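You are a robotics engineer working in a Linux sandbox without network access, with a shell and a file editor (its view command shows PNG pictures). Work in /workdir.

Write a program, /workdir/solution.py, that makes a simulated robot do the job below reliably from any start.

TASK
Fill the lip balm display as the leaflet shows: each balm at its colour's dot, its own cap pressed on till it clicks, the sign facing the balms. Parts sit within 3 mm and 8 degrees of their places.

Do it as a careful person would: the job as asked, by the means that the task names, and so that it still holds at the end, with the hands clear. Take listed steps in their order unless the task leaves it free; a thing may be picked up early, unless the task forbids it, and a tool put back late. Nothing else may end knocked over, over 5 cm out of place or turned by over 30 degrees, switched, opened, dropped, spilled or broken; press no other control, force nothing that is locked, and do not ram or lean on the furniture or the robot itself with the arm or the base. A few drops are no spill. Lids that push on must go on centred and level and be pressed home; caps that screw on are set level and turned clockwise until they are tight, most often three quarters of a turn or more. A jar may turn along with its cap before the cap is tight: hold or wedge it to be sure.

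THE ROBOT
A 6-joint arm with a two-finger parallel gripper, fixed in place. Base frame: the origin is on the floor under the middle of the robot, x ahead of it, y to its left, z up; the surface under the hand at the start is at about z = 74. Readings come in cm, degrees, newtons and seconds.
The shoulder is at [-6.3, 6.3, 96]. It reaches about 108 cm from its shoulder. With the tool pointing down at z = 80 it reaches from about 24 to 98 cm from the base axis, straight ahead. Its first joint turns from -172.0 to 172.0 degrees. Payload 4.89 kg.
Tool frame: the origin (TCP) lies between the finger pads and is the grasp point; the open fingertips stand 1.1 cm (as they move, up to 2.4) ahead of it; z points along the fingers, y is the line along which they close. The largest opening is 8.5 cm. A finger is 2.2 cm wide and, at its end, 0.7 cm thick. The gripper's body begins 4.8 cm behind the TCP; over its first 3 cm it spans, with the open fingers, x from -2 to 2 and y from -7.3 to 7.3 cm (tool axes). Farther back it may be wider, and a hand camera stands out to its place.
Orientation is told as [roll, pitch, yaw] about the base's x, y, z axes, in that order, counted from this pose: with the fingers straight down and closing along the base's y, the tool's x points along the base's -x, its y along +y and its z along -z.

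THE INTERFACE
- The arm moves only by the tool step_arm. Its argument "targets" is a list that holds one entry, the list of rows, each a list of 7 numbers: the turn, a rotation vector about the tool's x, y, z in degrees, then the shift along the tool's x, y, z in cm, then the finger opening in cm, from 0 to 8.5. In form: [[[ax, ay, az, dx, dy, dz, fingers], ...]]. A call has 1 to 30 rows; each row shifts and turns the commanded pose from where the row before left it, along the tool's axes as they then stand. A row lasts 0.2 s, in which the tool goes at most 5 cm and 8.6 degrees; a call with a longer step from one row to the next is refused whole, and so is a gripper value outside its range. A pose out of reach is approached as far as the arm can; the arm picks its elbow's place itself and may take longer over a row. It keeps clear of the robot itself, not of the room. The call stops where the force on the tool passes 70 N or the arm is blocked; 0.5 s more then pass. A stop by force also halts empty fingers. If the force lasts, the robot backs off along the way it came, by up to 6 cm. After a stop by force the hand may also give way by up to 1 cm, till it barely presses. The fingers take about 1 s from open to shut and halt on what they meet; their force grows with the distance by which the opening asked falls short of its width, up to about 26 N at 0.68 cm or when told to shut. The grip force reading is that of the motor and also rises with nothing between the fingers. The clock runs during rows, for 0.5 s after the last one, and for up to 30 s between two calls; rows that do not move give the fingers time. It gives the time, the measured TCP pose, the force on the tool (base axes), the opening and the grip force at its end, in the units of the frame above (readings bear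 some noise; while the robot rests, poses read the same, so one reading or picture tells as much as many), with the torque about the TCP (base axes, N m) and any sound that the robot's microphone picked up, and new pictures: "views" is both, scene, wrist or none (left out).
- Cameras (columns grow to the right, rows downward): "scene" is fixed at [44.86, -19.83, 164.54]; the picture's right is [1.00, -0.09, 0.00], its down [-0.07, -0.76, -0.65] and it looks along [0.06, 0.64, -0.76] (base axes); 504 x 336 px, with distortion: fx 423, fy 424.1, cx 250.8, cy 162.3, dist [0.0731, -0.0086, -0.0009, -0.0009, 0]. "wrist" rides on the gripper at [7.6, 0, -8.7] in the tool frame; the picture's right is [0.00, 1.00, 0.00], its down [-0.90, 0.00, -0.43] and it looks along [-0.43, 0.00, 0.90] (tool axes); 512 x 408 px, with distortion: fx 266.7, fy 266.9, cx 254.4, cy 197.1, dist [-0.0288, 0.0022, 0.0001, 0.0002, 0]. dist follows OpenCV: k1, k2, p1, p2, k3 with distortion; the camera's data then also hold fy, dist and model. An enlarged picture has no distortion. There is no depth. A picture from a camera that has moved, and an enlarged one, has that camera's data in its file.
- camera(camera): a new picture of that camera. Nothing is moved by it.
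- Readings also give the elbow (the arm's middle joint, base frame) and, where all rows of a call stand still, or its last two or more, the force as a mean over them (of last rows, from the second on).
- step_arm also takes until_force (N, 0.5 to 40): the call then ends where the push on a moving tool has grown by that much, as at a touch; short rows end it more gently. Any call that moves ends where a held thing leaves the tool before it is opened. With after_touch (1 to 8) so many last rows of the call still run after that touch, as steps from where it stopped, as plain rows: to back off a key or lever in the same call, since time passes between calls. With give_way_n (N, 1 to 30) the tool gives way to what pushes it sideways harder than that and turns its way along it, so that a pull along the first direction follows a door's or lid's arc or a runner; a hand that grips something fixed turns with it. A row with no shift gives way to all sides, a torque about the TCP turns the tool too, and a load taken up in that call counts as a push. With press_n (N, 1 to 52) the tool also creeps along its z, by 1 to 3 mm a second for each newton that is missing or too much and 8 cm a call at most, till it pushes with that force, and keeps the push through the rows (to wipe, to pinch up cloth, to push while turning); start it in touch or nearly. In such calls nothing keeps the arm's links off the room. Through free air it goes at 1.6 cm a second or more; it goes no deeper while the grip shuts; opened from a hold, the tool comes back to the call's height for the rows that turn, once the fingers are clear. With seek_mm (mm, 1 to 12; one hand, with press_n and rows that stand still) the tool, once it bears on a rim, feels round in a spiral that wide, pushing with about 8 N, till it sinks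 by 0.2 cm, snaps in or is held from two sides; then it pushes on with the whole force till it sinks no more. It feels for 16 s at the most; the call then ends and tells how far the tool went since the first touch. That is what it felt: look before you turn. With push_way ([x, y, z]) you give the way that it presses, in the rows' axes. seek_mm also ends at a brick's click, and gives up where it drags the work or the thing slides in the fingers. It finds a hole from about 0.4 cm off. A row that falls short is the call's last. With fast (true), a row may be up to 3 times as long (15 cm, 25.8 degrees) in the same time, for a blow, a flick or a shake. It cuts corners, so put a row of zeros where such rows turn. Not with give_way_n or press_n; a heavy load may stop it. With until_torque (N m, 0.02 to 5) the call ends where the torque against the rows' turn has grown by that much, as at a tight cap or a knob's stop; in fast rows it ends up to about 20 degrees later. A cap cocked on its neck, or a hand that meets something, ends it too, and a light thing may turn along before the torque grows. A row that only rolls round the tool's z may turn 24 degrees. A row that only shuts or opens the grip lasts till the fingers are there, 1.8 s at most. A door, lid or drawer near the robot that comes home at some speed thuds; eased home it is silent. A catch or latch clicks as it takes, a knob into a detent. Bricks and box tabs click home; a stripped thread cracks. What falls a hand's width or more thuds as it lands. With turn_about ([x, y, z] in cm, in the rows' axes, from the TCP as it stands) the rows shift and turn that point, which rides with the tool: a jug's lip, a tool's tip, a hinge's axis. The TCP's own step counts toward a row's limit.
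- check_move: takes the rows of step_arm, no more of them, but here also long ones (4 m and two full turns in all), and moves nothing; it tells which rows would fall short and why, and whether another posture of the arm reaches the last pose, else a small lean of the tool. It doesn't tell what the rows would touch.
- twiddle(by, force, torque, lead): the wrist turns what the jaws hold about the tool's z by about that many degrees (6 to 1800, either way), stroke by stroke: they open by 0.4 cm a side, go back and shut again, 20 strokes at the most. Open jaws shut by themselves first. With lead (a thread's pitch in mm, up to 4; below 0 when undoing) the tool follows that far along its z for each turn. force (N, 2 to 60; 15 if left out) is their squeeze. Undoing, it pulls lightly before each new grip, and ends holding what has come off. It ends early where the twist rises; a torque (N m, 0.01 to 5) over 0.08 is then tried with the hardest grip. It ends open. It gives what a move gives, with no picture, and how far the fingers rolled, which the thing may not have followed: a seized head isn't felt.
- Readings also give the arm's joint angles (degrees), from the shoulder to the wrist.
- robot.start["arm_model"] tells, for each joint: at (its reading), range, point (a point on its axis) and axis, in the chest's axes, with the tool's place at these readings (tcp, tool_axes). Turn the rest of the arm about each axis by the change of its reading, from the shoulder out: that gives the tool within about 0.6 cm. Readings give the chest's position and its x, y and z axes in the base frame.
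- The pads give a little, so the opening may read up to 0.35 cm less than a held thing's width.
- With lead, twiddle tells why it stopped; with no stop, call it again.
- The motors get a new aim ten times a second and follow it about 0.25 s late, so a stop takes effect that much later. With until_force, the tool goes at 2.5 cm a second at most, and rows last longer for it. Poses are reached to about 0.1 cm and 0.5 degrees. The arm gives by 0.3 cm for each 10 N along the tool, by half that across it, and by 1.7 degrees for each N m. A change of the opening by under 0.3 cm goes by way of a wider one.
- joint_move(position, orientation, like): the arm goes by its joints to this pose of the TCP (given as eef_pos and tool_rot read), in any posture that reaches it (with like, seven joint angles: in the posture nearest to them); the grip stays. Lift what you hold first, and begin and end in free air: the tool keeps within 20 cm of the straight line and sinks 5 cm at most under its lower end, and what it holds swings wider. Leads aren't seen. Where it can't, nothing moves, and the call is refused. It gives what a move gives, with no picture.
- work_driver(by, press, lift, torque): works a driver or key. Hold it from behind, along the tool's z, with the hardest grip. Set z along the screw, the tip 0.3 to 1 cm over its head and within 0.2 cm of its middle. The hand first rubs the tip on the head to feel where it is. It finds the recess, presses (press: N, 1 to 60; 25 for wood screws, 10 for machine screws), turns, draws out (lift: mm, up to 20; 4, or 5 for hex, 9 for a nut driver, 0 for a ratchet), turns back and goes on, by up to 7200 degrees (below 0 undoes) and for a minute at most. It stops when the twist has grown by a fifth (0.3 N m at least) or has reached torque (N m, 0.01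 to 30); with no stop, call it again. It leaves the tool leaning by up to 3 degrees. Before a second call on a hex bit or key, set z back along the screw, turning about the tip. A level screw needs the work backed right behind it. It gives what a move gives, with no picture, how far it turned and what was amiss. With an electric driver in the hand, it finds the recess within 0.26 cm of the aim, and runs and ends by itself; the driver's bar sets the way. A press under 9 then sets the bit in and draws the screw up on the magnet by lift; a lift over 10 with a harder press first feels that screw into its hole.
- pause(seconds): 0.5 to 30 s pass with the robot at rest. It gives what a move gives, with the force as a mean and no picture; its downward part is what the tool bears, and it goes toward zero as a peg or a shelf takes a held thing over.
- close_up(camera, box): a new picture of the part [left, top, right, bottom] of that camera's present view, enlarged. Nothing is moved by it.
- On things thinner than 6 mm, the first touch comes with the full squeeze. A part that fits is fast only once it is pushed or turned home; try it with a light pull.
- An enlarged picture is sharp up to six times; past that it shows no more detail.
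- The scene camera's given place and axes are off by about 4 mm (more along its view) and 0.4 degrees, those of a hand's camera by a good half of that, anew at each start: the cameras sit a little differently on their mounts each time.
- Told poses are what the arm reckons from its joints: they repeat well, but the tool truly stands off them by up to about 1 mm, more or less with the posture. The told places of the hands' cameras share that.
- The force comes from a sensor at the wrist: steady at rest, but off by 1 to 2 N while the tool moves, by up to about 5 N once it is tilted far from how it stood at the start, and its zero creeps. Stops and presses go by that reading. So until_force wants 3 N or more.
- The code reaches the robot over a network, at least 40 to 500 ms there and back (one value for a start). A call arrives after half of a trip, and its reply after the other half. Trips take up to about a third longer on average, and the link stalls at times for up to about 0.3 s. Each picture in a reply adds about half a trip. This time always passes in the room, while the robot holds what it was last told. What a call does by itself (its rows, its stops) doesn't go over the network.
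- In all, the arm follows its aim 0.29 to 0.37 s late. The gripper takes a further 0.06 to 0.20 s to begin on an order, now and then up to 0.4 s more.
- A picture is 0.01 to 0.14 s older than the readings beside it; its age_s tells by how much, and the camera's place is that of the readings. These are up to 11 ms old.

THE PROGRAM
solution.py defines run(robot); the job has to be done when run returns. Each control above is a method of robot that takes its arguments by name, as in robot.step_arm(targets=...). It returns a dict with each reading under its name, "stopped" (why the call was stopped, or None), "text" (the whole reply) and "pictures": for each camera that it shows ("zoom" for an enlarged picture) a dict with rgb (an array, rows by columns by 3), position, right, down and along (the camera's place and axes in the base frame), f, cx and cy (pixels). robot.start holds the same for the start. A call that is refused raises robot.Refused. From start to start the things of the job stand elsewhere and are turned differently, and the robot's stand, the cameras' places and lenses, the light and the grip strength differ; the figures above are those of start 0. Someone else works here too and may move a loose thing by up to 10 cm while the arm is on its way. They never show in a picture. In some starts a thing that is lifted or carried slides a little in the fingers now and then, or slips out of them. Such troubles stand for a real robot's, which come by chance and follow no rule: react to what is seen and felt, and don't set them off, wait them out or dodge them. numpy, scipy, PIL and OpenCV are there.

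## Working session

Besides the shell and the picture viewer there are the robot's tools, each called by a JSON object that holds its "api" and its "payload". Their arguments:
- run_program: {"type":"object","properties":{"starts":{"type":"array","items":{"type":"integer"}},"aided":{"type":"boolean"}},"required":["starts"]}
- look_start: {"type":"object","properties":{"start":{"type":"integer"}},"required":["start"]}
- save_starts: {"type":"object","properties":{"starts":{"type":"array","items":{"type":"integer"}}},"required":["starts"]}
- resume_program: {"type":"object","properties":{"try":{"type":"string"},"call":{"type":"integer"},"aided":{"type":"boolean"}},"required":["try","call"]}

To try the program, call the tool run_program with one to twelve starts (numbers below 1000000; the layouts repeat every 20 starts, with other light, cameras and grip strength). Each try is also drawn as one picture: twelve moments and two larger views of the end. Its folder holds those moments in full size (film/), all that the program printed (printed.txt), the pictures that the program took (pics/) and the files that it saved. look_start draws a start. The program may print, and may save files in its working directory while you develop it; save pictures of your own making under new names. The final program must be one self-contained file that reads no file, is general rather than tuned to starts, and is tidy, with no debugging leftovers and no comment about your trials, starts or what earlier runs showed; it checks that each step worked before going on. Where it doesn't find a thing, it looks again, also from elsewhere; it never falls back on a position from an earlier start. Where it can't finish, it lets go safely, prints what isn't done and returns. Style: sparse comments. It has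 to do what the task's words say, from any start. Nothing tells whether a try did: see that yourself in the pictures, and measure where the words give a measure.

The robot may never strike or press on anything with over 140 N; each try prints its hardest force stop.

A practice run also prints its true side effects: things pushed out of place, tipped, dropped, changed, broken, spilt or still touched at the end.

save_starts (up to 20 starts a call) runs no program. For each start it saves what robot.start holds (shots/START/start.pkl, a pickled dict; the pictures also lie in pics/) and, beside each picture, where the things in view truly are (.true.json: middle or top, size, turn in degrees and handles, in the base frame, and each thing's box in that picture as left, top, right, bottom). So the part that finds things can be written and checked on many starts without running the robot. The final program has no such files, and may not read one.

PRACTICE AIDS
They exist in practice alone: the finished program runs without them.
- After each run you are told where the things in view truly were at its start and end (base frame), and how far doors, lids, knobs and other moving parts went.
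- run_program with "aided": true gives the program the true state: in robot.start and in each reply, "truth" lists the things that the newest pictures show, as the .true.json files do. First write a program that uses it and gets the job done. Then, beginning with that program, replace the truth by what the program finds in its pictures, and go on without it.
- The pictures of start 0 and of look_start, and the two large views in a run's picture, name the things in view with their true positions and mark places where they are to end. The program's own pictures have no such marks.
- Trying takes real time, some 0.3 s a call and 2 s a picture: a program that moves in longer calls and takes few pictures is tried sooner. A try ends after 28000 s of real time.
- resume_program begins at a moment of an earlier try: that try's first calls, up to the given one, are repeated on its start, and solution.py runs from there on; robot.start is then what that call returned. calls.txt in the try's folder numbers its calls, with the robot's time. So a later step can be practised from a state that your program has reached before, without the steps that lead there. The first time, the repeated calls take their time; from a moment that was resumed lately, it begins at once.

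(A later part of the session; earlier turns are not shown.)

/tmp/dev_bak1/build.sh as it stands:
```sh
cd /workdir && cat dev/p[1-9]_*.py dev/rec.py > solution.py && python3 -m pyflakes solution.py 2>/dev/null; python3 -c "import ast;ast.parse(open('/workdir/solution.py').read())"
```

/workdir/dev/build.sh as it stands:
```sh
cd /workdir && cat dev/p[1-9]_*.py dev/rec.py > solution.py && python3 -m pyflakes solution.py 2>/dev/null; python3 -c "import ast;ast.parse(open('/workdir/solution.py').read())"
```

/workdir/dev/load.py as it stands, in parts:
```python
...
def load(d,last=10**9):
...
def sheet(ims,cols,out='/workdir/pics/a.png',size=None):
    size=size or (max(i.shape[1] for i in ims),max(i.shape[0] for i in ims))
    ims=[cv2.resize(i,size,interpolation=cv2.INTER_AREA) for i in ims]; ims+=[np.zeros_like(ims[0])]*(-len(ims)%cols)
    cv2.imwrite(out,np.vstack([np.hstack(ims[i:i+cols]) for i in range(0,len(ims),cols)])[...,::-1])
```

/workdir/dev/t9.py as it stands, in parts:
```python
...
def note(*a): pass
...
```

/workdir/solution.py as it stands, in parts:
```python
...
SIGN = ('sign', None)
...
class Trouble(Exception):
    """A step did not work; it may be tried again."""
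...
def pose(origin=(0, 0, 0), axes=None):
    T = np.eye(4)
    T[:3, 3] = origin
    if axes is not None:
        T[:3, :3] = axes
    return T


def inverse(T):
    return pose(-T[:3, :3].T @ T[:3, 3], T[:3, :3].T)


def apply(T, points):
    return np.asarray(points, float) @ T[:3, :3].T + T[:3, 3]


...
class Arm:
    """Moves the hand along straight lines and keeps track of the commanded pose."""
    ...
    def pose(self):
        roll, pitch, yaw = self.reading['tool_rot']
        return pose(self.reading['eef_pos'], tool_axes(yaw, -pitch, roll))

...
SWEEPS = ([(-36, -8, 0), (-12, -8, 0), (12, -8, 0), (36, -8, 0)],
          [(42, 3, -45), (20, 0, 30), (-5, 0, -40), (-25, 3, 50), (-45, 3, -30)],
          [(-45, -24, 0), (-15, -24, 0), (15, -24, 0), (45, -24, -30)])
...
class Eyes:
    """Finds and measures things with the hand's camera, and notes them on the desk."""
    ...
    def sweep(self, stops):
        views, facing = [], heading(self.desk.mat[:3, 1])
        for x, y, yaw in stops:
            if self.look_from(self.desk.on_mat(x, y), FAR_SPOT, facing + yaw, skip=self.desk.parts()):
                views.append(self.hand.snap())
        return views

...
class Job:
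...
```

View /workdir/pics/a.png

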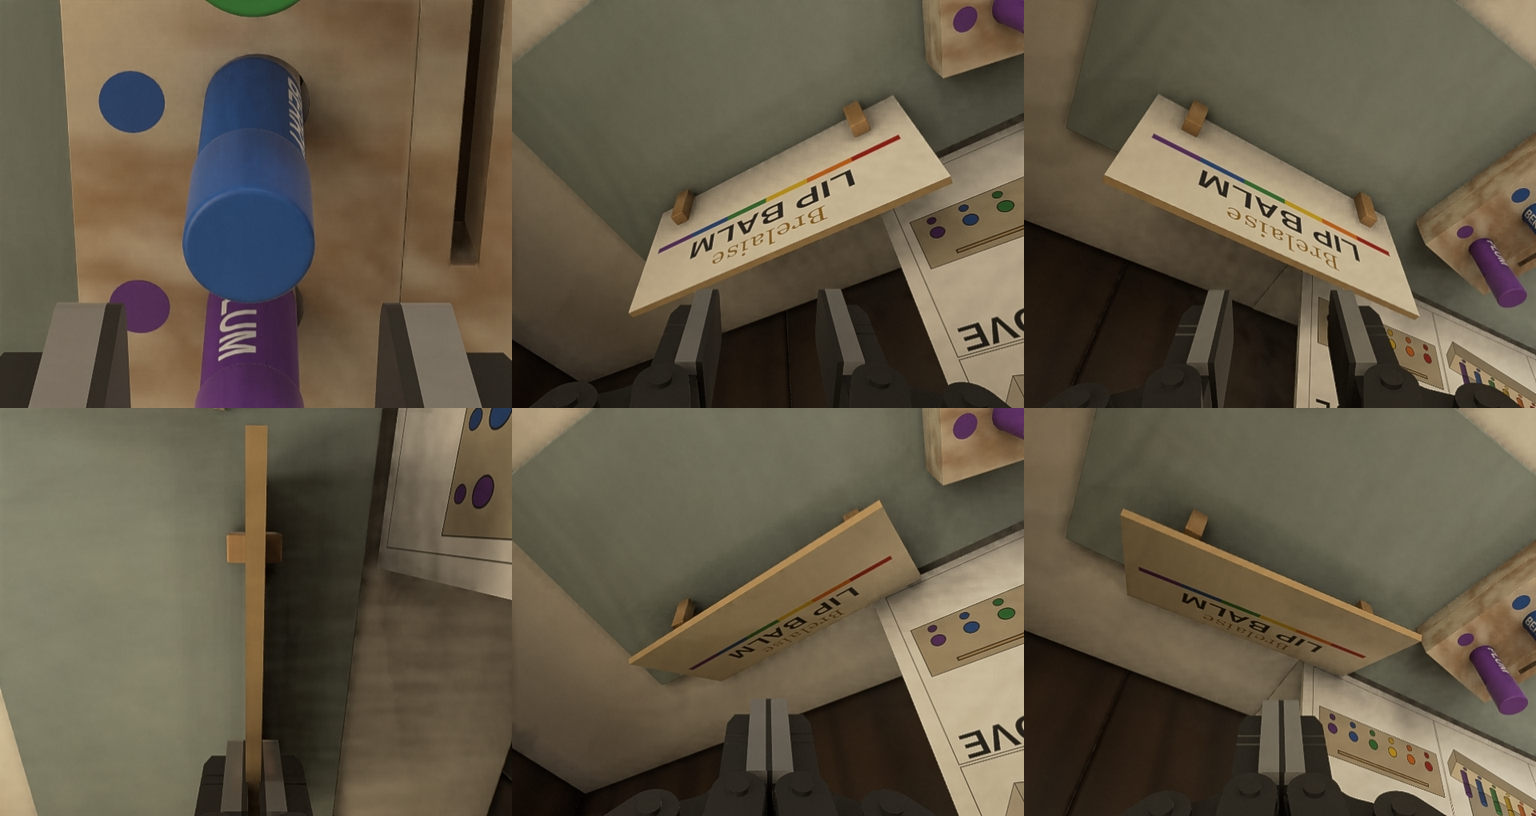

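```bash
cd /workdir; cat > dev/snap.py <<'E'

# dev: snapshot before the sign, and an injected drop of the sign
def _state(job):
    s=job.hand.robot.start
    start={k:s[k] for k in ('arm_model','chest position','eef_pos','tool_rot','width','force')}
    start['pictures']={c:{**{k:v for k,v in p.items() if k!='rgb'},'shape':p['rgb'].shape} for c,p in s['pictures'].items()}
    return dict(call=len(REC.log)-1+globals().get('BASE',0),start=start,desk=_copy.deepcopy(job.desk.__dict__),err=job.hand.mount_error,gains=job.hand.gains,load=job.hand.load,aim=job.arm.aim,opening=job.arm.opening,lost=dict(job.lost_at),reading={k:v for k,v in job.arm.reading.items() if k!='pictures'})
SNAPS={}
def snapshot(job,name):
    SNAPS[name]=_state(job); note('SNAP',name,SNAPS[name]['call']); _pickle.dump(SNAPS,open('snap.pkl','wb'))
_advance=Job.advance
def _adv(self,part):
    if part==SIGN: snapshot(self,'sign%d'%len(SNAPS))
    _advance(self,part)
Job.advance=_adv
DROP={'at':None}
_send=Arm.send
def _bad_send(self,rows,**o):
    hand=JOB.hand
    if hand.holding==SIGN and DROP['at']!='done' and DROP.get('on'):
        if DROP['at'] is None: DROP['at']=int(np.random.default_rng(DROP.get('seed',0)+int(abs(JOB.desk.block[0,3])*1000)).integers(6,56)); note('INJECT at',DROP['at'])
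        if 'until_force' in o: DROP['at']=0
        if DROP['at']<len(rows):
            k=DROP['at']; DROP['at']='done'
            rows=[] if 'until_force' in o else rows[:k+2]
            rows=[list(r[:6])+[r[6] if i<k else 1.5] for i,r in enumerate(rows)]+[[0]*6+[1.5]]*3
            _send(self,rows); self.aim=self.pose; _send(self,[[0]*6+[0.]]); note('INJECT drop',self.pose[:3,3]); raise Trouble('injected drop')
        DROP['at']-=len(rows)
    return _send(self,rows,**o)
Arm.send=_bad_send
E
cat > dev/x_look.py <<'E'

DROP['on']=True
def _look(self,part,near=None):
    if part!=SIGN: return _search(self,part,near)
    x,y,_=apply(inverse(self.desk.mat),near); note('near',x,y)
    self.sweep([(x,y,-50),(x,y,0),(x,y,50)]); self.sweep(SWEEPS[0]); self.hand.robot.camera(camera='scene'); JOB.tries[SIGN]=99; JOB.tries[None]=9
    return False
_search=Eyes.search; Eyes.search=_look
E
sh dev/build.sh; cat dev/snap.py dev/x_look.py >> solution.py; python3 -c "import ast;ast.parse(open('/workdir/solution.py').read())"
```

```text
(no output)
```

{"api": "run_program", "payload": {"starts": [64,65,69,71,75,76,77,78,80,81,82,86], "aided": true}}

```text
start 64: the program ran to its end; ended at 775 s after 339 calls; force stops 0; side effects: none; picture: runs/016_start64/film.png
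truly, at the start (base frame, cm): marble display block middle [49.5, 39.3, 76.1], turned -45.0 degrees; red lip balm middle [18.3, 67.5, 77.2], turned -150.0 degrees; orange lip balm middle [22.0, 58.6, 77.8], turned -18.0 degrees; yellow lip balm middle [39.3, 60.2, 77.8], turned -112.0 degrees; green lip balm middle [27.6, 47.0, 77.2], turned 78.0 degrees; blue lip balm middle [34.3, 58.8, 77.8], turned -45.0 degrees; purple lip balm middle [25.5, 56.2, 77.8], turned -24.0 degrees; header sign middle [71.4, 23.8, 79.6], turned -45.0 degrees; red balm cap middle [53.8, 23.3, 75.6], turned -119.0 degrees; orange balm cap middle [69.8, 10.1, 75.6], turned -144.0 degrees; yellow balm cap middle [57.6, 11.8, 75.0], turned -103.0 degrees; green balm cap middle [75.6, 11.0, 75.6], turned -54.0 degrees; blue balm cap middle [39.3, 26.2, 75.0], turned 156.0 degrees; purple balm cap middle [66.6, 13.9, 75.6], turned 10.0 degrees
truly, at the end (base frame, cm): marble display block middle [49.5, 39.3, 76.1], turned -45.0 degrees; red lip balm middle [41.9, 45.7, 79.0], turned -150.0 degrees; orange lip balm middle [44.6, 43.0, 79.0], turned -18.0 degrees; yellow lip balm middle [47.5, 40.3, 79.0], turned -82.0 degrees; green lip balm middle [50.5, 37.3, 79.0], turned 123.0 degrees; blue lip balm middle [53.2, 34.6, 79.0], turned -15.0 degrees; purple lip balm middle [55.9, 31.6, 79.0], turned 6.0 degrees; header sign middle [51.6, 41.3, 80.8], turned -45.0 degrees; red balm cap middle [41.9, 45.7, 81.7], turned -134.0 degrees; orange balm cap middle [44.6, 43.0, 81.7], turned -144.0 degrees; yellow balm cap middle [47.5, 40.3, 81.7], turned -103.0 degrees; green balm cap middle [50.5, 37.3, 81.7], turned -83.0 degrees; blue balm cap middle [53.2, 34.6, 81.7], turned 141.0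 degrees; purple balm cap middle [55.9, 31.6, 81.7], turned -5.0 degrees
setback: injected drop
setback: the sign is not to be seen
not done: sign
WALL 1155 s, calls 340 (1051 s), pictures 85 (165 s)

start 65: the program ran to its end; ended at 740 s after 381 calls; force stops 0; side effects: none; picture: runs/016_start65/film.png
truly, at the start (base frame, cm): marble display block middle [52.0, 51.3, 76.1], turned -137.0 degrees; red lip balm middle [29.8, 87.4, 77.2], turned 51.0 degrees; orange lip balm middle [21.1, 77.9, 77.2], turned 90.0 degrees; yellow lip balm middle [49.7, 70.5, 77.8], turned -172.0 degrees; green lip balm middle [34.9, 64.0, 77.8], turned 7.0 degrees; blue lip balm middle [43.3, 75.0, 77.8], turned -64.0 degrees; purple lip balm middle [28.4, 70.7, 77.8], turned 152.0 degrees; header sign middle [78.5, 37.9, 79.6], turned -45.0 degrees; red balm cap middle [64.6, 31.0, 74.9], turned -42.0 degrees; orange balm cap middle [72.5, 23.7, 74.9], turned 136.0 degrees; yellow balm cap middle [69.9, 30.5, 75.6], turned -160.0 degrees; green balm cap middle [76.5, 22.1, 75.6], turned -66.0 degrees; blue balm cap middle [64.1, 36.7, 75.6], turned -33.0 degrees; purple balm cap middle [60.5, 29.6, 75.0], turned -104.0 degrees; lip balm kit board middle [56.9, 53.8, 75.8], turned -45.0 degrees; lip balm leaflet middle [66.9, 63.8, 89.0], turned -45.0 degrees
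truly, at the end (base frame, cm): marble display block middle [52.0, 51.3, 76.1], turned -137.0 degrees; red lip balm middle [58.8, 58.7, 79.0], turned 49.0 degrees; orange lip balm middle [55.9, 55.9, 79.0], turned 88.0 degrees; yellow lip balm middle [52.9, 53.3, 79.0], turned -175.0 degrees; green lip balm middle [50.0, 50.6, 79.0], turned 4.0 degrees; blue lip balm middle [47.0, 47.9, 79.0], turned -66.0 degrees; purple lip balm middle [44.0, 45.2, 79.0], turned 150.0 degrees; header sign middle [54.0, 49.2, 80.8], turned -137.0 degrees; red balm cap middle [58.8, 58.7, 81.7], turned -52.0 degrees; orange balm cap middle [55.9, 55.9, 81.7], turned 39.0 degrees; yellow balm cap middle [52.9, 53.3, 81.7], turned -166.0 degrees; green balm cap middle [50.0, 50.6, 81.7], turned -68.0 degrees; blue balm cap middle [47.0, 47.9, 81.7], turned -36.0 degrees; purple balm cap middle [44.0, 45.2, 81.7], turned -107.0 degrees
setback: injected drop
setback: the sign is not to be seen
not done: sign
WALL 1095 s, calls 382 (990 s), pictures 93 (136 s)

start 69: the program ran to its end; ended at 661 s after 378 calls; force stops 0; side effects: none; picture: runs/016_start69/film.png
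truly, at the start (base frame, cm): marble display block middle [46.1, 34.2, 76.0], turned 37.0 degrees; red lip balm middle [22.7, 66.6, 74.8], turned -128.0 degrees; orange lip balm middle [24.7, 61.6, 77.8], turned 32.0 degrees; yellow lip balm middle [45.6, 59.5, 77.8], turned -41.0 degrees; green lip balm middle [36.3, 48.8, 77.8], turned -165.0 degrees; blue lip balm middle [41.4, 58.8, 77.8], turned -45.0 degrees; purple lip balm middle [28.4, 58.1, 77.8], turned 47.0 degrees; header sign middle [78.5, 23.8, 79.6], turned -45.0 degrees; red balm cap middle [62.8, 18.9, 74.9], turned 138.0 degrees; orange balm cap middle [74.0, 11.6, 75.6], turned 15.0 degrees; yellow balm cap middle [70.7, 15.8, 75.6], turned -133.0 degrees; green balm cap middle [87.0, 6.8, 75.0], turned 120.0 degrees; blue balm cap middle [52.0, 25.4, 75.0], turned 167.0 degrees; purple balm cap middle [74.7, 17.6, 75.6], turned -4.0 degrees; lip balm leaflet middle [66.9, 49.7, 89.0], turned -45.0 degrees; lip balm kit board middle [56.9, 39.7, 75.8], turned -45.0 degrees
truly, at the end (base frame, cm): marble display block middle [46.0, 34.2, 76.0], turned 37.0 degrees; red lip balm middle [38.4, 27.4, 78.5], turned 144.0 degrees; header sign middle [45.5, 34.3, 81.6], turned 38.0 degrees; red balm cap middle [38.4, 27.3, 81.2], turned 84.0 degrees; purple balm cap middle [54.3, 39.4, 82.0], turned 4.0 degrees
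setback: injected drop
setback: the sign is not to be seen
not done: sign
WALL 999 s, calls 379 (896 s), pictures 93 (119 s)

start 71: the program ran to its end; ended at 738 s after 398 calls; force stops 0; side effects: none; picture: runs/016_start71/film.png
truly, at the start (base frame, cm): marble display block middle [50.5, 42.6, 76.0], turned -10.0 degrees; red lip balm middle [36.0, 80.1, 74.8], turned 43.0 degrees; orange lip balm middle [32.6, 61.4, 77.2], turned 162.0 degrees; yellow lip balm middle [53.4, 60.9, 77.8], turned -45.0 degrees; green lip balm middle [39.2, 54.2, 74.8], turned -45.0 degrees; blue lip balm middle [52.5, 67.4, 77.8], turned 56.0 degrees; purple lip balm middle [38.8, 60.2, 77.8], turned -53.0 degrees; header sign middle [85.5, 30.9, 79.6], turned -45.0 degrees; red balm cap middle [77.8, 31.3, 75.6], turned -45.0 degrees; orange balm cap middle [84.9, 14.1, 75.6], turned 134.0 degrees; yellow balm cap middle [72.6, 23.6, 74.9], turned 133.0 degrees; green balm cap middle [95.2, 17.5, 75.0], turned -26.0 degrees; blue balm cap middle [63.6, 27.7, 75.0], turned -87.0 degrees; purple balm cap middle [72.9, 14.0, 75.0], turned -29.0 degrees
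truly, at the end (base frame, cm): marble display block middle [50.5, 42.6, 76.0], turned -10.0 degrees; red lip balm middle [40.5, 43.5, 78.6], turned -30.0 degrees; orange lip balm middle [44.3, 42.7, 78.7], turned 168.0 degrees; green lip balm middle [52.1, 41.4, 78.9], turned 23.0 degrees; blue lip balm middle [56.2, 40.6, 79.0], turned 61.0 degrees; purple lip balm middle [60.2, 40.0, 79.1], turned -78.0 degrees; header sign middle [50.8, 45.2, 80.8], turned -10.0 degrees; red balm cap middle [40.4, 43.5, 81.3], turned -40.0 degrees; orange balm cap middle [44.2, 42.6, 81.4], turned 139.0 degrees; yellow balm cap middle [48.2, 41.9, 81.5], turned 53.0 degrees; green balm cap middle [52.1, 41.3, 81.6], turned -22.0 degrees; blue balm cap middle [56.1, 40.5, 81.7], turned -82.0 degrees; purple balm cap middle [60.1, 39.9, 81.8], turned -24.0 degrees
setback: injected drop
setback: the sign is not to be seen
not done: sign
WALL 1067 s, calls 399 (959 s), pictures 97 (134 s)

start 75: the program ran to its end; ended at 755 s after 352 calls; force stops 0; side effects: none; picture: runs/016_start75/film.png
truly, at the start (base frame, cm): marble display block middle [46.3, 51.7, 76.1], turned -29.0 degrees; red lip balm middle [30.0, 82.2, 77.8], turned 163.0 degrees; orange lip balm middle [11.5, 57.4, 77.2], turned -116.0 degrees; yellow lip balm middle [39.2, 68.0, 77.8], turned -45.0 degrees; green lip balm middle [27.7, 46.8, 77.2], turned -87.0 degrees; blue lip balm middle [39.2, 74.7, 77.8], turned 44.0 degrees; purple lip balm middle [25.7, 66.7, 77.8], turned -44.0 degrees; header sign middle [71.4, 37.9, 79.6], turned -45.0 degrees; red balm cap middle [61.0, 36.3, 75.6], turned 9.0 degrees; orange balm cap middle [53.1, 25.6, 75.0], turned -83.0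 degrees; yellow balm cap middle [64.3, 34.2, 75.6], turned -117.0 degrees; green balm cap middle [83.8, 23.0, 75.0], turned 167.0 degrees; blue balm cap middle [55.9, 36.0, 75.6], turned 73.0 degrees; purple balm cap middle [66.2, 28.8, 75.6], turned -90.0 degrees; lip balm kit board middle [49.9, 53.8, 75.8], turned -45.0 degrees
truly, at the end (base frame, cm): marble display block middle [46.3, 51.7, 76.1], turned -29.0 degrees; red lip balm middle [37.1, 55.8, 79.0], turned 164.0 degrees; green lip balm middle [47.6, 50.1, 79.0], turned -130.0 degrees; blue lip balm middle [51.2, 48.0, 79.0], turned 90.0 degrees; purple lip balm middle [54.6, 46.1, 79.0], turned -14.0 degrees; header sign middle [58.5, 51.6, 77.1], turned -39.0 degrees; red balm cap middle [37.1, 55.8, 81.7], turned 11.0 degrees; orange balm cap middle [40.7, 53.8, 81.7], turned -96.0 degrees; yellow balm cap middle [44.1, 51.9, 81.7], turned -131.0 degrees; green balm cap middle [47.6, 50.1, 81.7], turned 168.0 degrees; blue balm cap middle [51.2, 48.0, 81.7], turned 74.0 degrees; purple balm cap middle [54.6, 46.1, 81.7], turned -85.0 degrees
setback: the purple cap is not between the fingers
setback: injected drop
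setback: the sign is not to be seen
not done: sign
WALL 1085 s, calls 353 (976 s), pictures 90 (157 s)

start 76: the program ran to its end; ended at 690 s after 380 calls; force stops 0; side effects: none; picture: runs/016_start76/film.png
truly, at the start (base frame, cm): marble display block middle [45.4, 35.7, 76.0], turned 53.0 degrees; red lip balm middle [36.4, 71.5, 77.8], turned 109.0 degrees; orange lip balm middle [23.8, 60.5, 77.8], turned 163.0 degrees; yellow lip balm middle [52.2, 53.3, 77.8], turned 96.0 degrees; green lip balm middle [32.0, 47.1, 74.8], turned 139.0 degrees; blue lip balm middle [44.6, 63.3, 77.8], turned -19.0 degrees; purple lip balm middle [35.0, 57.3, 77.8], turned -45.0 degrees; header sign middle [78.5, 23.8, 79.6], turned -45.0 degrees; red balm cap middle [67.2, 19.3, 75.6], turned -67.0 degrees; orange balm cap middle [76.9, 12.6, 75.6], turned -45.0 degrees; yellow balm cap middle [61.3, 10.9, 75.0], turned 102.0 degrees; green balm cap middle [74.8, 7.2, 74.9], turned -48.0 degrees; blue balm cap middle [57.2, 29.1, 75.6], turned 173.0 degrees; purple balm cap middle [65.7, 5.9, 75.0], turned -56.0 degrees; lip balm kit board middle [56.9, 39.7, 75.8], turned -45.0 degrees; lip balm leaflet middle [66.9, 49.7, 89.0], turned -45.0 degrees
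truly, at the end (base frame, cm): marble display block middle [45.4, 35.6, 76.0], turned 53.0 degrees; orange lip balm middle [42.3, 30.2, 78.7], turned 157.0 degrees; yellow lip balm middle [44.8, 33.5, 78.9], turned 89.0 degrees; green lip balm middle [47.1, 36.6, 79.0], turned 55.0 degrees; blue lip balm middle [49.6, 39.8, 79.2], turned -26.0 degrees; purple lip balm middle [52.1, 43.0, 79.4], turned -52.0 degrees; header sign middle [42.8, 37.3, 80.7], turned 53.0 degrees; red balm cap middle [39.7, 27.0, 81.2], turned -59.0 degrees; orange balm cap middle [42.2, 30.1, 81.4], turned -37.0 degrees; yellow balm cap middle [44.7, 33.4, 81.6], turned 109.0 degrees; green balm cap middle [47.0, 36.5, 81.7], turned -91.0 degrees; blue balm cap middle [49.6, 39.7, 81.9], turned -179.0 degrees; purple balm cap middle [52.0, 42.9, 82.1], turned -48.0 degrees
setback: injected drop
setback: the sign is not to be seen
not done: sign
WALL 1019 s, calls 381 (912 s), pictures 93 (123 s)

start 77: the program ran to its end; ended at 813 s after 407 calls; force stops 0; side effects: none; picture: runs/016_start77/film.png
truly, at the start (base frame, cm): marble display block middle [44.4, 44.6, 76.1], turned 179.0 degrees; red lip balm middle [36.2, 78.7, 77.8], turned -69.0 degrees; orange lip balm middle [20.0, 78.6, 74.8], turned -134.0 degrees; yellow lip balm middle [46.9, 63.3, 77.8], turned 44.0 degrees; green lip balm middle [33.5, 55.9, 77.2], turned -51.0 degrees; blue lip balm middle [39.5, 72.9, 77.8], turned -89.0 degrees; purple lip balm middle [23.7, 62.7, 74.8], turned 136.0 degrees; header sign middle [74.9, 34.4, 79.6], turned -45.0 degrees; red balm cap middle [67.5, 33.3, 75.6], turned -36.0 degrees; orange balm cap middle [73.4, 23.2, 75.6], turned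 -45.0 degrees; yellow balm cap middle [63.3, 19.1, 75.0], turned -50.0 degrees; green balm cap middle [78.0, 20.2, 75.6], turned -112.0 degrees; blue balm cap middle [56.8, 25.1, 75.0], turned 31.0 degrees; purple balm cap middle [67.8, 20.8, 74.9], turned 139.0 degrees
truly, at the end (base frame, cm): marble display block middle [44.4, 44.6, 76.1], turned 179.0 degrees; red lip balm middle [54.2, 45.2, 79.3], turned -69.0 degrees; orange lip balm middle [50.3, 45.3, 79.2], turned 87.0 degrees; yellow lip balm middle [46.3, 45.3, 79.0], turned 43.0 degrees; green lip balm middle [42.4, 45.3, 78.9], turned -82.0 degrees; purple lip balm middle [34.4, 45.4, 78.6], turned 27.0 degrees; header sign middle [61.1, 21.8, 74.6], turned -17.0 degrees; red balm cap middle [54.2, 45.1, 82.0], turned -37.0 degrees; orange balm cap middle [50.2, 45.2, 81.9], turned -45.0 degrees; yellow balm cap middle [46.2, 45.2, 81.8], turned -51.0 degrees; green balm cap middle [42.3, 45.2, 81.6], turned -112.0 degrees; blue balm cap middle [38.2, 45.2, 81.5], turned 30.0 degrees; purple balm cap middle [34.3, 45.3, 81.4], turned 164.0 degrees
setback: injected drop
setback: the sign is not to be seen
not done: sign
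WALL 1225 s, calls 408 (1113 s), pictures 100 (157 s)

start 78: the program ran to its end; ended at 774 s after 403 calls; force stops 0; side effects: none; picture: runs/016_start78/film.png
truly, at the start (base frame, cm): marble display block middle [60.1, 49.9, 76.1], turned -45.0 degrees; red lip balm middle [39.8, 78.0, 77.8], turned 163.0 degrees; orange lip balm middle [23.8, 73.7, 77.2], turned 58.0 degrees; yellow lip balm middle [49.9, 64.4, 77.8], turned -45.0 degrees; green lip balm middle [35.2, 58.2, 74.8], turned 135.0 degrees; blue lip balm middle [45.5, 72.4, 77.8], turned -19.0 degrees; purple lip balm middle [32.0, 61.5, 74.8], turned -45.0 degrees; header sign middle [82.0, 34.4, 79.6], turned -45.0 degrees; red balm cap middle [67.7, 28.2, 75.0], turned -132.0 degrees; orange balm cap middle [83.7, 18.4, 75.6], turned 111.0 degrees; yellow balm cap middle [69.0, 18.1, 75.0], turned 137.0 degrees; green balm cap middle [96.6, 14.8, 75.0], turned -67.0 degrees; blue balm cap middle [62.6, 33.1, 75.0], turned -166.0 degrees; purple balm cap middle [75.1, 21.0, 74.9], turned -41.0 degrees; lip balm kit board middle [60.5, 50.3, 75.8], turned -45.0 degrees
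truly, at the end (base frame, cm): marble display block middle [60.1, 49.9, 76.1], turned -45.0 degrees; red lip balm middle [52.5, 56.4, 79.0], turned 163.0 degrees; orange lip balm middle [55.3, 53.6, 79.0], turned 88.0 degrees; yellow lip balm middle [58.1, 50.8, 79.0], turned -91.0 degrees; green lip balm middle [61.0, 48.0, 79.0], turned -169.0 degrees; blue lip balm middle [63.8, 45.1, 79.0], turned -19.0 degrees; purple lip balm middle [66.7, 42.4, 79.0], turned 57.0 degrees; header sign middle [62.2, 51.9, 80.8], turned -45.0 degrees; red balm cap middle [52.5, 56.4, 81.7], turned -102.0 degrees; orange balm cap middle [55.3, 53.6, 81.7], turned 112.0 degrees; yellow balm cap middle [58.1, 50.8, 81.7], turned 121.0 degrees; green balm cap middle [61.0, 48.0, 81.7], turned -66.0 degrees; blue balm cap middle [63.8, 45.1, 81.7], turned 164.0 degrees; purple balm cap middle [66.7, 42.4, 81.7], turned -137.0 degrees
setback: injected drop
setback: the sign is not to be seen
not done: sign
WALL 1152 s, calls 404 (1054 s), pictures 97 (141 s)

start 80: the program ran to its end; ended at 1027 s after 453 calls; force stops 0; side effects: none; picture: runs/016_start80/film.png
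truly, at the start (base frame, cm): marble display block middle [53.5, 41.7, 76.0], turned 58.0 degrees; red lip balm middle [29.5, 89.2, 74.8], turned -134.0 degrees; orange lip balm middle [25.3, 81.7, 77.2], turned 132.0 degrees; yellow lip balm middle [46.0, 72.1, 77.8], turned 127.0 degrees; green lip balm middle [37.2, 54.9, 77.2], turned 136.0 degrees; blue lip balm middle [39.8, 70.6, 77.8], turned -108.0 degrees; purple lip balm middle [26.7, 75.4, 77.8], turned 96.0 degrees; header sign middle [78.5, 37.9, 79.6], turned -45.0 degrees; red balm cap middle [66.5, 34.9, 75.6], turned -45.0 degrees; orange balm cap middle [71.5, 23.6, 74.9], turned 135.0 degrees; yellow balm cap middle [69.6, 29.8, 75.6], turned 152.0 degrees; green balm cap middle [89.8, 27.1, 75.0], turned -7.0 degrees; blue balm cap middle [59.2, 33.9, 75.0], turned -134.0 degrees; purple balm cap middle [76.7, 32.4, 75.6], turned -45.0 degrees; lip balm kit board middle [56.9, 53.8, 75.8], turned -45.0 degrees; lip balm leaflet middle [66.9, 63.8, 89.0], turned -45.0 degrees
truly, at the end (base frame, cm): marble display block middle [53.5, 41.7, 76.0], turned 57.0 degrees; red lip balm middle [48.6, 32.8, 78.5], turned -125.0 degrees; orange lip balm middle [50.9, 36.1, 78.7], turned 129.0 degrees; yellow lip balm middle [53.0, 39.4, 78.9], turned 116.0 degrees; green lip balm middle [55.2, 42.9, 79.0], turned 134.0 degrees; blue lip balm middle [57.4, 46.3, 79.2], turned -111.0 degrees; purple lip balm middle [59.5, 49.6, 79.3], turned 95.0 degrees; header sign middle [69.5, 28.7, 74.8], turned -45.0 degrees; red balm cap middle [48.6, 32.7, 81.2], turned -48.0 degrees; orange balm cap middle [50.8, 36.0, 81.4], turned -174.0 degrees; yellow balm cap middle [53.0, 39.3, 81.6], turned 149.0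 degrees; green balm cap middle [55.1, 42.8, 81.7], turned -24.0 degrees; blue balm cap middle [57.3, 46.2, 81.9], turned -137.0 degrees; purple balm cap middle [59.4, 49.5, 82.1], turned -48.0 degrees
setback: stopped in row 7: the held thing left the tool
setback: the blue cap is not where it was
setback: injected drop
setback: the sign is not to be seen
not done: sign
WALL 1384 s, calls 454 (1262 s), pictures 116 (203 s)

start 81: the program ran to its end; ended at 615 s after 330 calls; force stops 0; side effects: none; picture: runs/016_start81/film.png
truly, at the start (base frame, cm): marble display block middle [40.2, 41.3, 76.0], turned 167.0 degrees; red lip balm middle [23.2, 75.2, 77.8], turned 37.0 degrees; orange lip balm middle [16.0, 73.3, 77.2], turned 17.0 degrees; yellow lip balm middle [41.3, 63.9, 77.8], turned 31.0 degrees; green lip balm middle [28.3, 59.8, 77.8], turned 141.0 degrees; blue lip balm middle [30.9, 72.6, 77.8], turned 46.0 degrees; purple lip balm middle [23.7, 62.1, 77.8], turned -104.0 degrees; header sign middle [71.4, 30.9, 79.6], turned -45.0 degrees; red balm cap middle [61.3, 25.8, 75.6], turned -7.0 degrees; orange balm cap middle [59.8, 6.9, 75.0], turned -37.0 degrees; yellow balm cap middle [63.2, 22.5, 75.6], turned -157.0 degrees; green balm cap middle [76.2, 12.6, 75.0], turned -78.0 degrees; blue balm cap middle [48.8, 24.6, 75.0], turned -100.0 degrees; purple balm cap middle [65.8, 19.1, 75.6], turned -61.0 degrees; lip balm leaflet middle [58.8, 58.5, 89.0], turned -45.0 degrees; lip balm kit board middle [49.8, 46.8, 75.8], turned -45.0 degrees
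truly, at the end (base frame, cm): marble display block middle [40.2, 41.3, 76.0], turned 167.0 degrees; red lip balm middle [49.9, 39.7, 79.2], turned 39.0 degrees; orange lip balm middle [46.1, 40.6, 79.1], turned -26.0 degrees; yellow lip balm middle [42.2, 41.5, 79.0], turned -13.0 degrees; green lip balm middle [38.3, 42.4, 78.9], turned 157.0 degrees; blue lip balm middle [34.3, 43.3, 78.8], turned 3.0 degrees; purple lip balm middle [30.5, 44.3, 78.7], turned -57.0 degrees; header sign middle [70.7, 31.7, 81.3], turned -44.0 degrees; red balm cap middle [49.8, 39.6, 81.9], turned -6.0 degrees; orange balm cap middle [46.0, 40.5, 81.8], turned -35.0 degrees; yellow balm cap middle [42.1, 41.4, 81.7], turned -157.0 degrees; green balm cap middle [38.2, 42.3, 81.6], turned -76.0 degrees; blue balm cap middle [34.2, 43.2, 81.5], turned -98.0 degrees; purple balm cap middle [30.4, 44.2, 81.4], turned -59.0 degrees
setback: injected drop
setback: the sign is not to be seen
not done: sign
WALL 991 s, calls 331 (894 s), pictures 85 (125 s)

start 82: the program ran to its end; ended at 887 s after 462 calls; force stops 0; side effects: none; picture: runs/016_start82/film.png
truly, at the start (base frame, cm): marble display block middle [53.5, 43.9, 76.1], turned -114.0 degrees; red lip balm middle [47.3, 74.3, 77.8], turned 118.0 degrees; orange lip balm middle [29.9, 70.6, 77.8], turned 29.0 degrees; yellow lip balm middle [55.5, 62.7, 77.8], turned -121.0 degrees; green lip balm middle [47.7, 53.5, 77.8], turned 136.0 degrees; blue lip balm middle [49.5, 70.9, 77.8], turned 26.0 degrees; purple lip balm middle [39.5, 62.2, 77.8], turned 26.0 degrees; header sign middle [82.0, 34.4, 79.6], turned -45.0 degrees; red balm cap middle [66.1, 29.8, 75.0], turned 99.0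 degrees; orange balm cap middle [76.8, 19.4, 75.0], turned 127.0 degrees; yellow balm cap middle [62.0, 18.5, 75.0], turned -54.0 degrees; green balm cap middle [90.9, 21.4, 74.9], turned 44.0 degrees; blue balm cap middle [68.6, 33.1, 75.6], turned 118.0 degrees; purple balm cap middle [82.1, 27.9, 75.6], turned -147.0 degrees; lip balm kit board middle [60.5, 50.3, 75.8], turned -45.0 degrees
truly, at the end (base frame, cm): marble display block middle [53.6, 43.8, 76.1], turned -112.0 degrees; red lip balm middle [56.4, 53.2, 79.4], turned 125.0 degrees; header sign middle [56.1, 42.5, 80.8], turned -112.0 degrees; red balm cap middle [56.3, 53.2, 82.1], turned 91.0 degrees; orange balm cap middle [54.8, 49.5, 81.9], turned 117.0 degrees
setback: the blue cap does not go home
setback: the blue cap does not go home
setback: injected drop
setback: the sign is not to be seen
not done: sign
WALL 1293 s, calls 463 (1186 s), pictures 110 (158 s)

start 86: the program ran to its end; ended at 654 s after 352 calls; force stops 0; side effects: none; picture: runs/016_start86/film.png
truly, at the start (base frame, cm): marble display block middle [39.8, 32.7, 75.5], turned 124.0 degrees; red lip balm middle [37.2, 66.3, 77.8], turned -12.0 degrees; orange lip balm middle [22.4, 66.3, 74.8], turned -135.0 degrees; yellow lip balm middle [45.0, 61.3, 77.8], turned 42.0 degrees; green lip balm middle [33.2, 53.2, 77.8], turned 110.0 degrees; blue lip balm middle [42.6, 65.1, 77.8], turned 171.0 degrees; purple lip balm middle [32.8, 63.5, 77.8], turned 159.0 degrees; header sign middle [78.5, 23.8, 79.6], turned -45.0 degrees; red balm cap middle [56.0, 14.7, 75.0], turned -23.0 degrees; orange balm cap middle [76.9, 12.6, 75.6], turned -45.0 degrees; yellow balm cap middle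 [70.4, 16.0, 75.6], turned 40.0 degrees; green balm cap middle [64.1, 11.8, 75.0], turned 29.0 degrees; blue balm cap middle [62.6, 24.1, 75.6], turned 61.0 degrees; purple balm cap middle [70.2, 10.1, 75.0], turned -145.0 degrees; lip balm leaflet middle [66.9, 49.7, 89.0], turned -45.0 degrees; lip balm kit board middle [56.9, 39.7, 75.8], turned -45.0 degrees
truly, at the end (base frame, cm): marble display block middle [39.8, 32.7, 75.5], turned 124.0 degrees; red lip balm middle [46.1, 24.8, 78.4], turned -8.0 degrees; orange lip balm middle [43.8, 28.2, 78.4], turned -98.0 degrees; yellow lip balm middle [41.5, 31.5, 78.4], turned 46.0 degrees; green lip balm middle [39.3, 34.7, 78.4], turned 129.0 degrees; blue lip balm middle [37.0, 38.1, 78.4], turned 159.0 degrees; purple lip balm middle [34.9, 41.4, 78.4], turned 178.0 degrees; header sign middle [78.5, 23.8, 79.6], turned -45.0 degrees; red balm cap middle [46.1, 24.8, 81.1], turned -38.0 degrees; orange balm cap middle [43.8, 28.2, 81.1], turned -71.0 degrees; yellow balm cap middle [41.5, 31.5, 81.1], turned 13.0 degrees; green balm cap middle [39.3, 34.7, 81.1], turned 2.0 degrees; blue balm cap middle [37.0, 38.1, 81.1], turned 34.0 degrees; purple balm cap middle [34.9, 41.4, 81.1], turned -172.0 degrees
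setback: the rows must be a list of 1 to 30 entries
setback: the sign is not to be seen
not done: sign
WALL 964 s, calls 352 (864 s), pictures 89 (129 s)
```

```bash
cd /workdir; cat > dev/t20.py <<'E'
exec(open('/workdir/dev/load.py').read())
ims=[]
for st in sys.argv[2:]:
    d=f'runs/{sys.argv[1]}_start{st}'; fs=sorted(glob.glob(f'{d}/pics/*_wrist.png'),key=lambda f:int(os.path.basename(f).split('_')[0]))
    for f in fs[-7:-4]: ims.append(cv2.imread(f)[...,::-1])
sheet(ims,6,size=(320,255))
E
python3 dev/t20.py 016 69 75 77 80 81 82; grep -h -E "INJECT|SNAP|near" runs/016_start{69,75,77,80,81,82}/notes.txt; grep -n -B12 -A6 "does not go home" runs/016_start82/notes.txt | cut -c1-200
```

```text
349 t614 SNAP sign0 349
361 t636 INJECT at 54
366 t646 INJECT drop [43.47 36.11 96.33]
367 t647 SNAP sign1 367
367 t647 near -6.93 -11.92
327 t705 SNAP sign0 327
339 t729 INJECT at 14
342 t737 INJECT drop [52.38 50.83 90.07]
343 t738 SNAP sign1 343
343 t738 near 4.10 -0.07
373 t751 SNAP sign0 373
385 t774 INJECT at 21
389 t785 INJECT drop [62.34 27.76 96.41]
390 t787 SNAP sign1 390
390 t787 near 22.47 -9.80
418 t953 SNAP sign0 418
430 t980 INJECT at 11
433 t989 INJECT drop [70.67 30.23 94.84]
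434 t990 SNAP sign1 434
434 t990 near 26.38 -7.14
302 t566 SNAP sign0 302
314 t589 INJECT at 9
317 t595 INJECT drop [71.39 30.90 92.97]
318 t596 SNAP sign1 318
318 t596 near 26.51 4.03
433 t835 SNAP sign0 433
445 t858 INJECT at 36
450 t868 INJECT drop [55.91 42.21 91.32]
451 t869 SNAP sign1 451
451 t869 near 2.48 -9.02
158-252 t491 fitted (balm blue) 0.00 [0.00 0.00 0.00] 0.00
159-255 t497 fitted (balm blue) 0.48 [-0.02 -0.00 -0.02] 1.27
160-257 t500 load 0.29 51 [-0.01 -0.06 -1.09] 0.04
161-258 t500 block 0.92 147 [-0.03 0.05 -0.00]
162-259 t500 fitted (balm blue) 0.40 [0.00 -0.00 0.00] 0.76
163-259 t500 line up 1.67 [0.17 0.16 -1.10]
164-261 t504 feel False [-0.04 0.06 0.03] [0.30 -0.50 0.50]
165-262 t508 feel False [-0.04 0.08 0.13] [0.00 0.40 1.00]
166-263 t511 feel True [-0.07 0.02 -1.64] [-0.30 -0.50 2.20]
167-264 t515 feel False [0.12 -0.01 -0.39] [-1.20 -0.10 9.70]
168-264 t515 seated -0.48 [-1.20 -0.10 9.70] ()
169-265 t518 TRACE 
170:265 t518 PRINT setback: the blue cap does not go home
171-268 t520 load 0.15 53 [-0.00 0.02 -0.12] 0.03
172-269 t520 block 0.95 146 [0.04 -0.01 0.01]
173-270 t520 fitted (balm blue) 0.72 [-0.00 -0.01 0.01] 1.33
174-270 t520 line up 1.27 [0.15 -0.02 -0.11]
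175-272 t524 feel False [0.03 0.01 0.01] [-0.20 -0.10 1.40]
176-273 t528 feel False [0.08 0.06 0.09] [0.50 0.10 0.50]
177-274 t532 feel True [0.11 0.01 -1.63] [0.40 -0.30 3.50]
178-275 t536 feel True [-0.07 -0.04 -1.00] [0.80 0.40 0.40]
179-275 t536 seated 0.12 [0.80 0.40 0.40] ()
180-276 t538 TRACE 
181:276 t538 PRINT setback: the blue cap does not go home
182-280 t545 rest [-30.00 1.35 0.00]
183-281 t547 feel False [0.06 -0.06 -0.01] [0.20 -1.00 0.60]
184-282 t553 feel False [-0.06 -0.02 0.09] [0.20 0.30 0.80]
185-286 t560 grasp (cap purple) [30.00 7.00 0.00] 3.30
186-291 t568 ends ((0.03 True))
187-291 t568 examined (cap purple) 5 False [82.15 28.01 75.71] [0.00 -0.00 1.00]
```

View /workdir/pics/a.png

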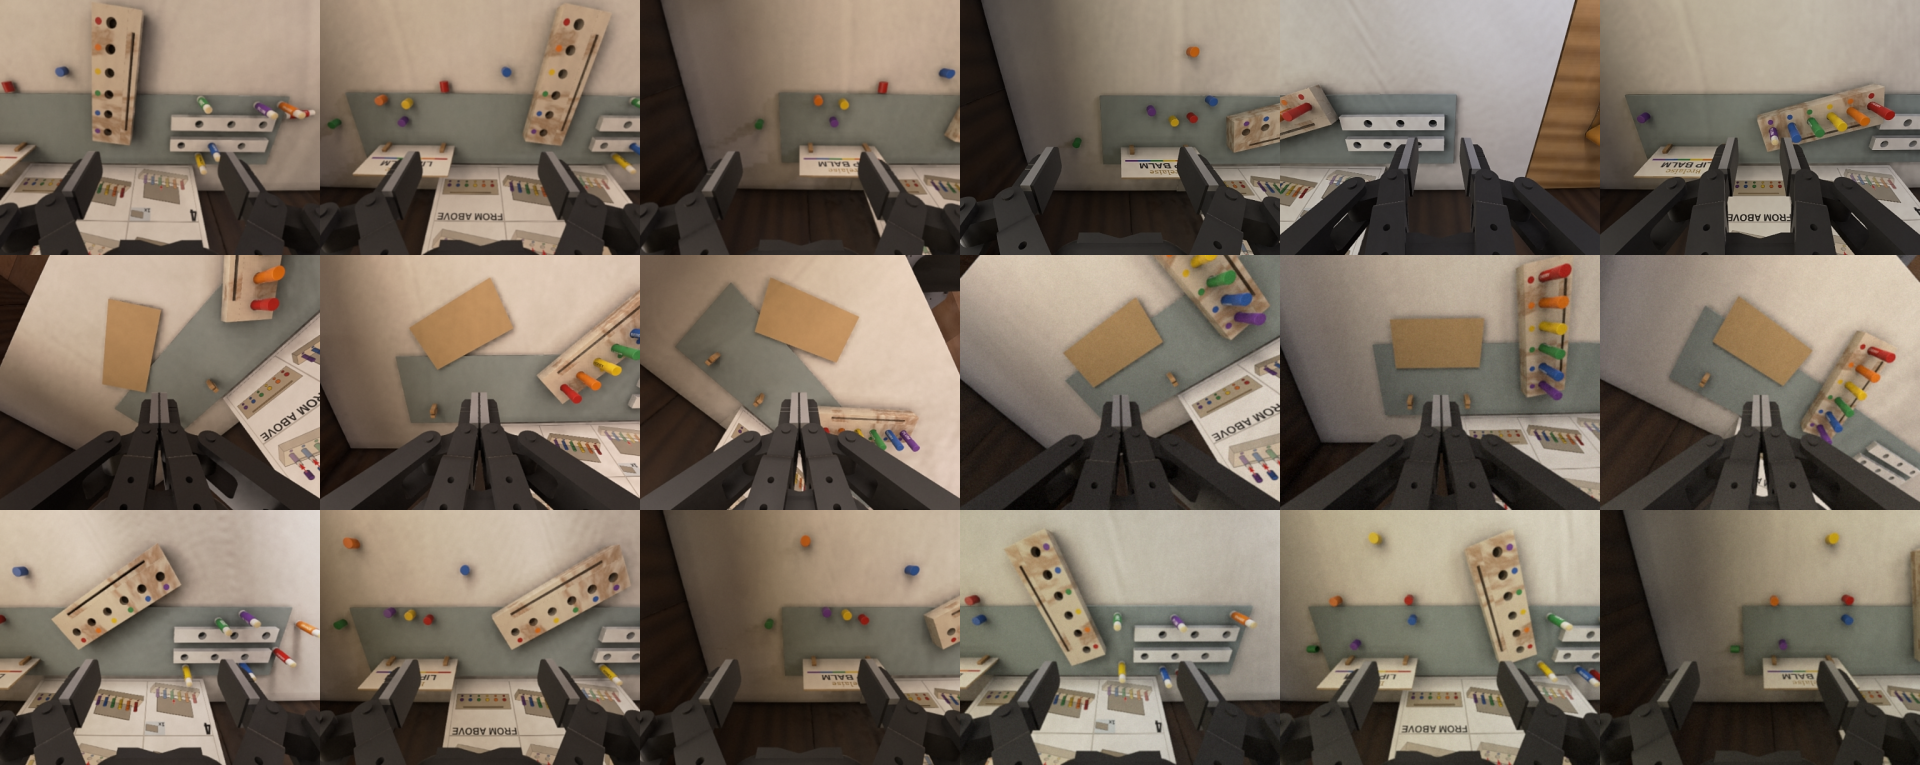

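```bash
cd /workdir; sed -n 146,162p runs/016_start82/notes.txt | cut -c1-160; cat dev/show.py; python3 dev/show.py 016_start82 4 245 250 252 255 257 259 268 270
```

```text
232 t461 feel True [0.04 -0.02 -1.23] [1.20 -0.80 3.50]
232 t461 seated -0.07 [1.20 -0.80 3.50] (snap)
236 t466 fitted (cap yellow) 0.72 [0.04 -0.13 0.01] 0.27
237 t468 grasp (cap blue) [30.00 -0.00 0.00] 3.30
241 t473 ends ((0.03 True))
241 t473 examined (cap blue) 5 False [68.65 33.17 75.75] [0.02 0.01 1.00]
244 t481 feel False [0.07 -0.01 -0.06] [0.20 -0.80 1.20]
245 t483 gripped 1.72 [0.31 -0.43 1.51]
246 t483 load 0.48 25 [-0.03 -0.05 -0.00] 0.00
250 t491 load 0.18 34 [-0.05 -0.00 -1.12] 0.01
251 t491 block 0.95 163 [-0.00 -0.01 0.01]
252 t491 fitted (balm blue) 0.34 [-0.00 -0.02 -0.00] 1.58
252 t491 fitted (balm blue) 0.00 [0.00 0.00 0.00] 0.00
255 t497 fitted (balm blue) 0.48 [-0.02 -0.00 -0.02] 1.27
257 t500 load 0.29 51 [-0.01 -0.06 -1.09] 0.04
258 t500 block 0.92 147 [-0.03 0.05 -0.00]
259 t500 fitted (balm blue) 0.40 [0.00 -0.00 0.00] 0.76
exec(open('/workdir/dev/load.py').read())
# show.py run cols idx...
log,ex=load('runs/'+sys.argv[1]); ims=[]
for i in map(int,sys.argv[3:]):
    while not log[i][2]['pictures']: i+=1
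    im=list(log[i][2]['pictures'].values())[0]['rgb'].copy(); cv2.putText(im,str(i),(5,20),0,.7,(0,255,255),2); ims.append(im)
sheet(ims,int(sys.argv[2]),size=(512,408))
```

```bash
cd /workdir; python3 dev/show.py 016_start82 4 246 250 252 255 257 259 268 270
```

```text
(no output)
```

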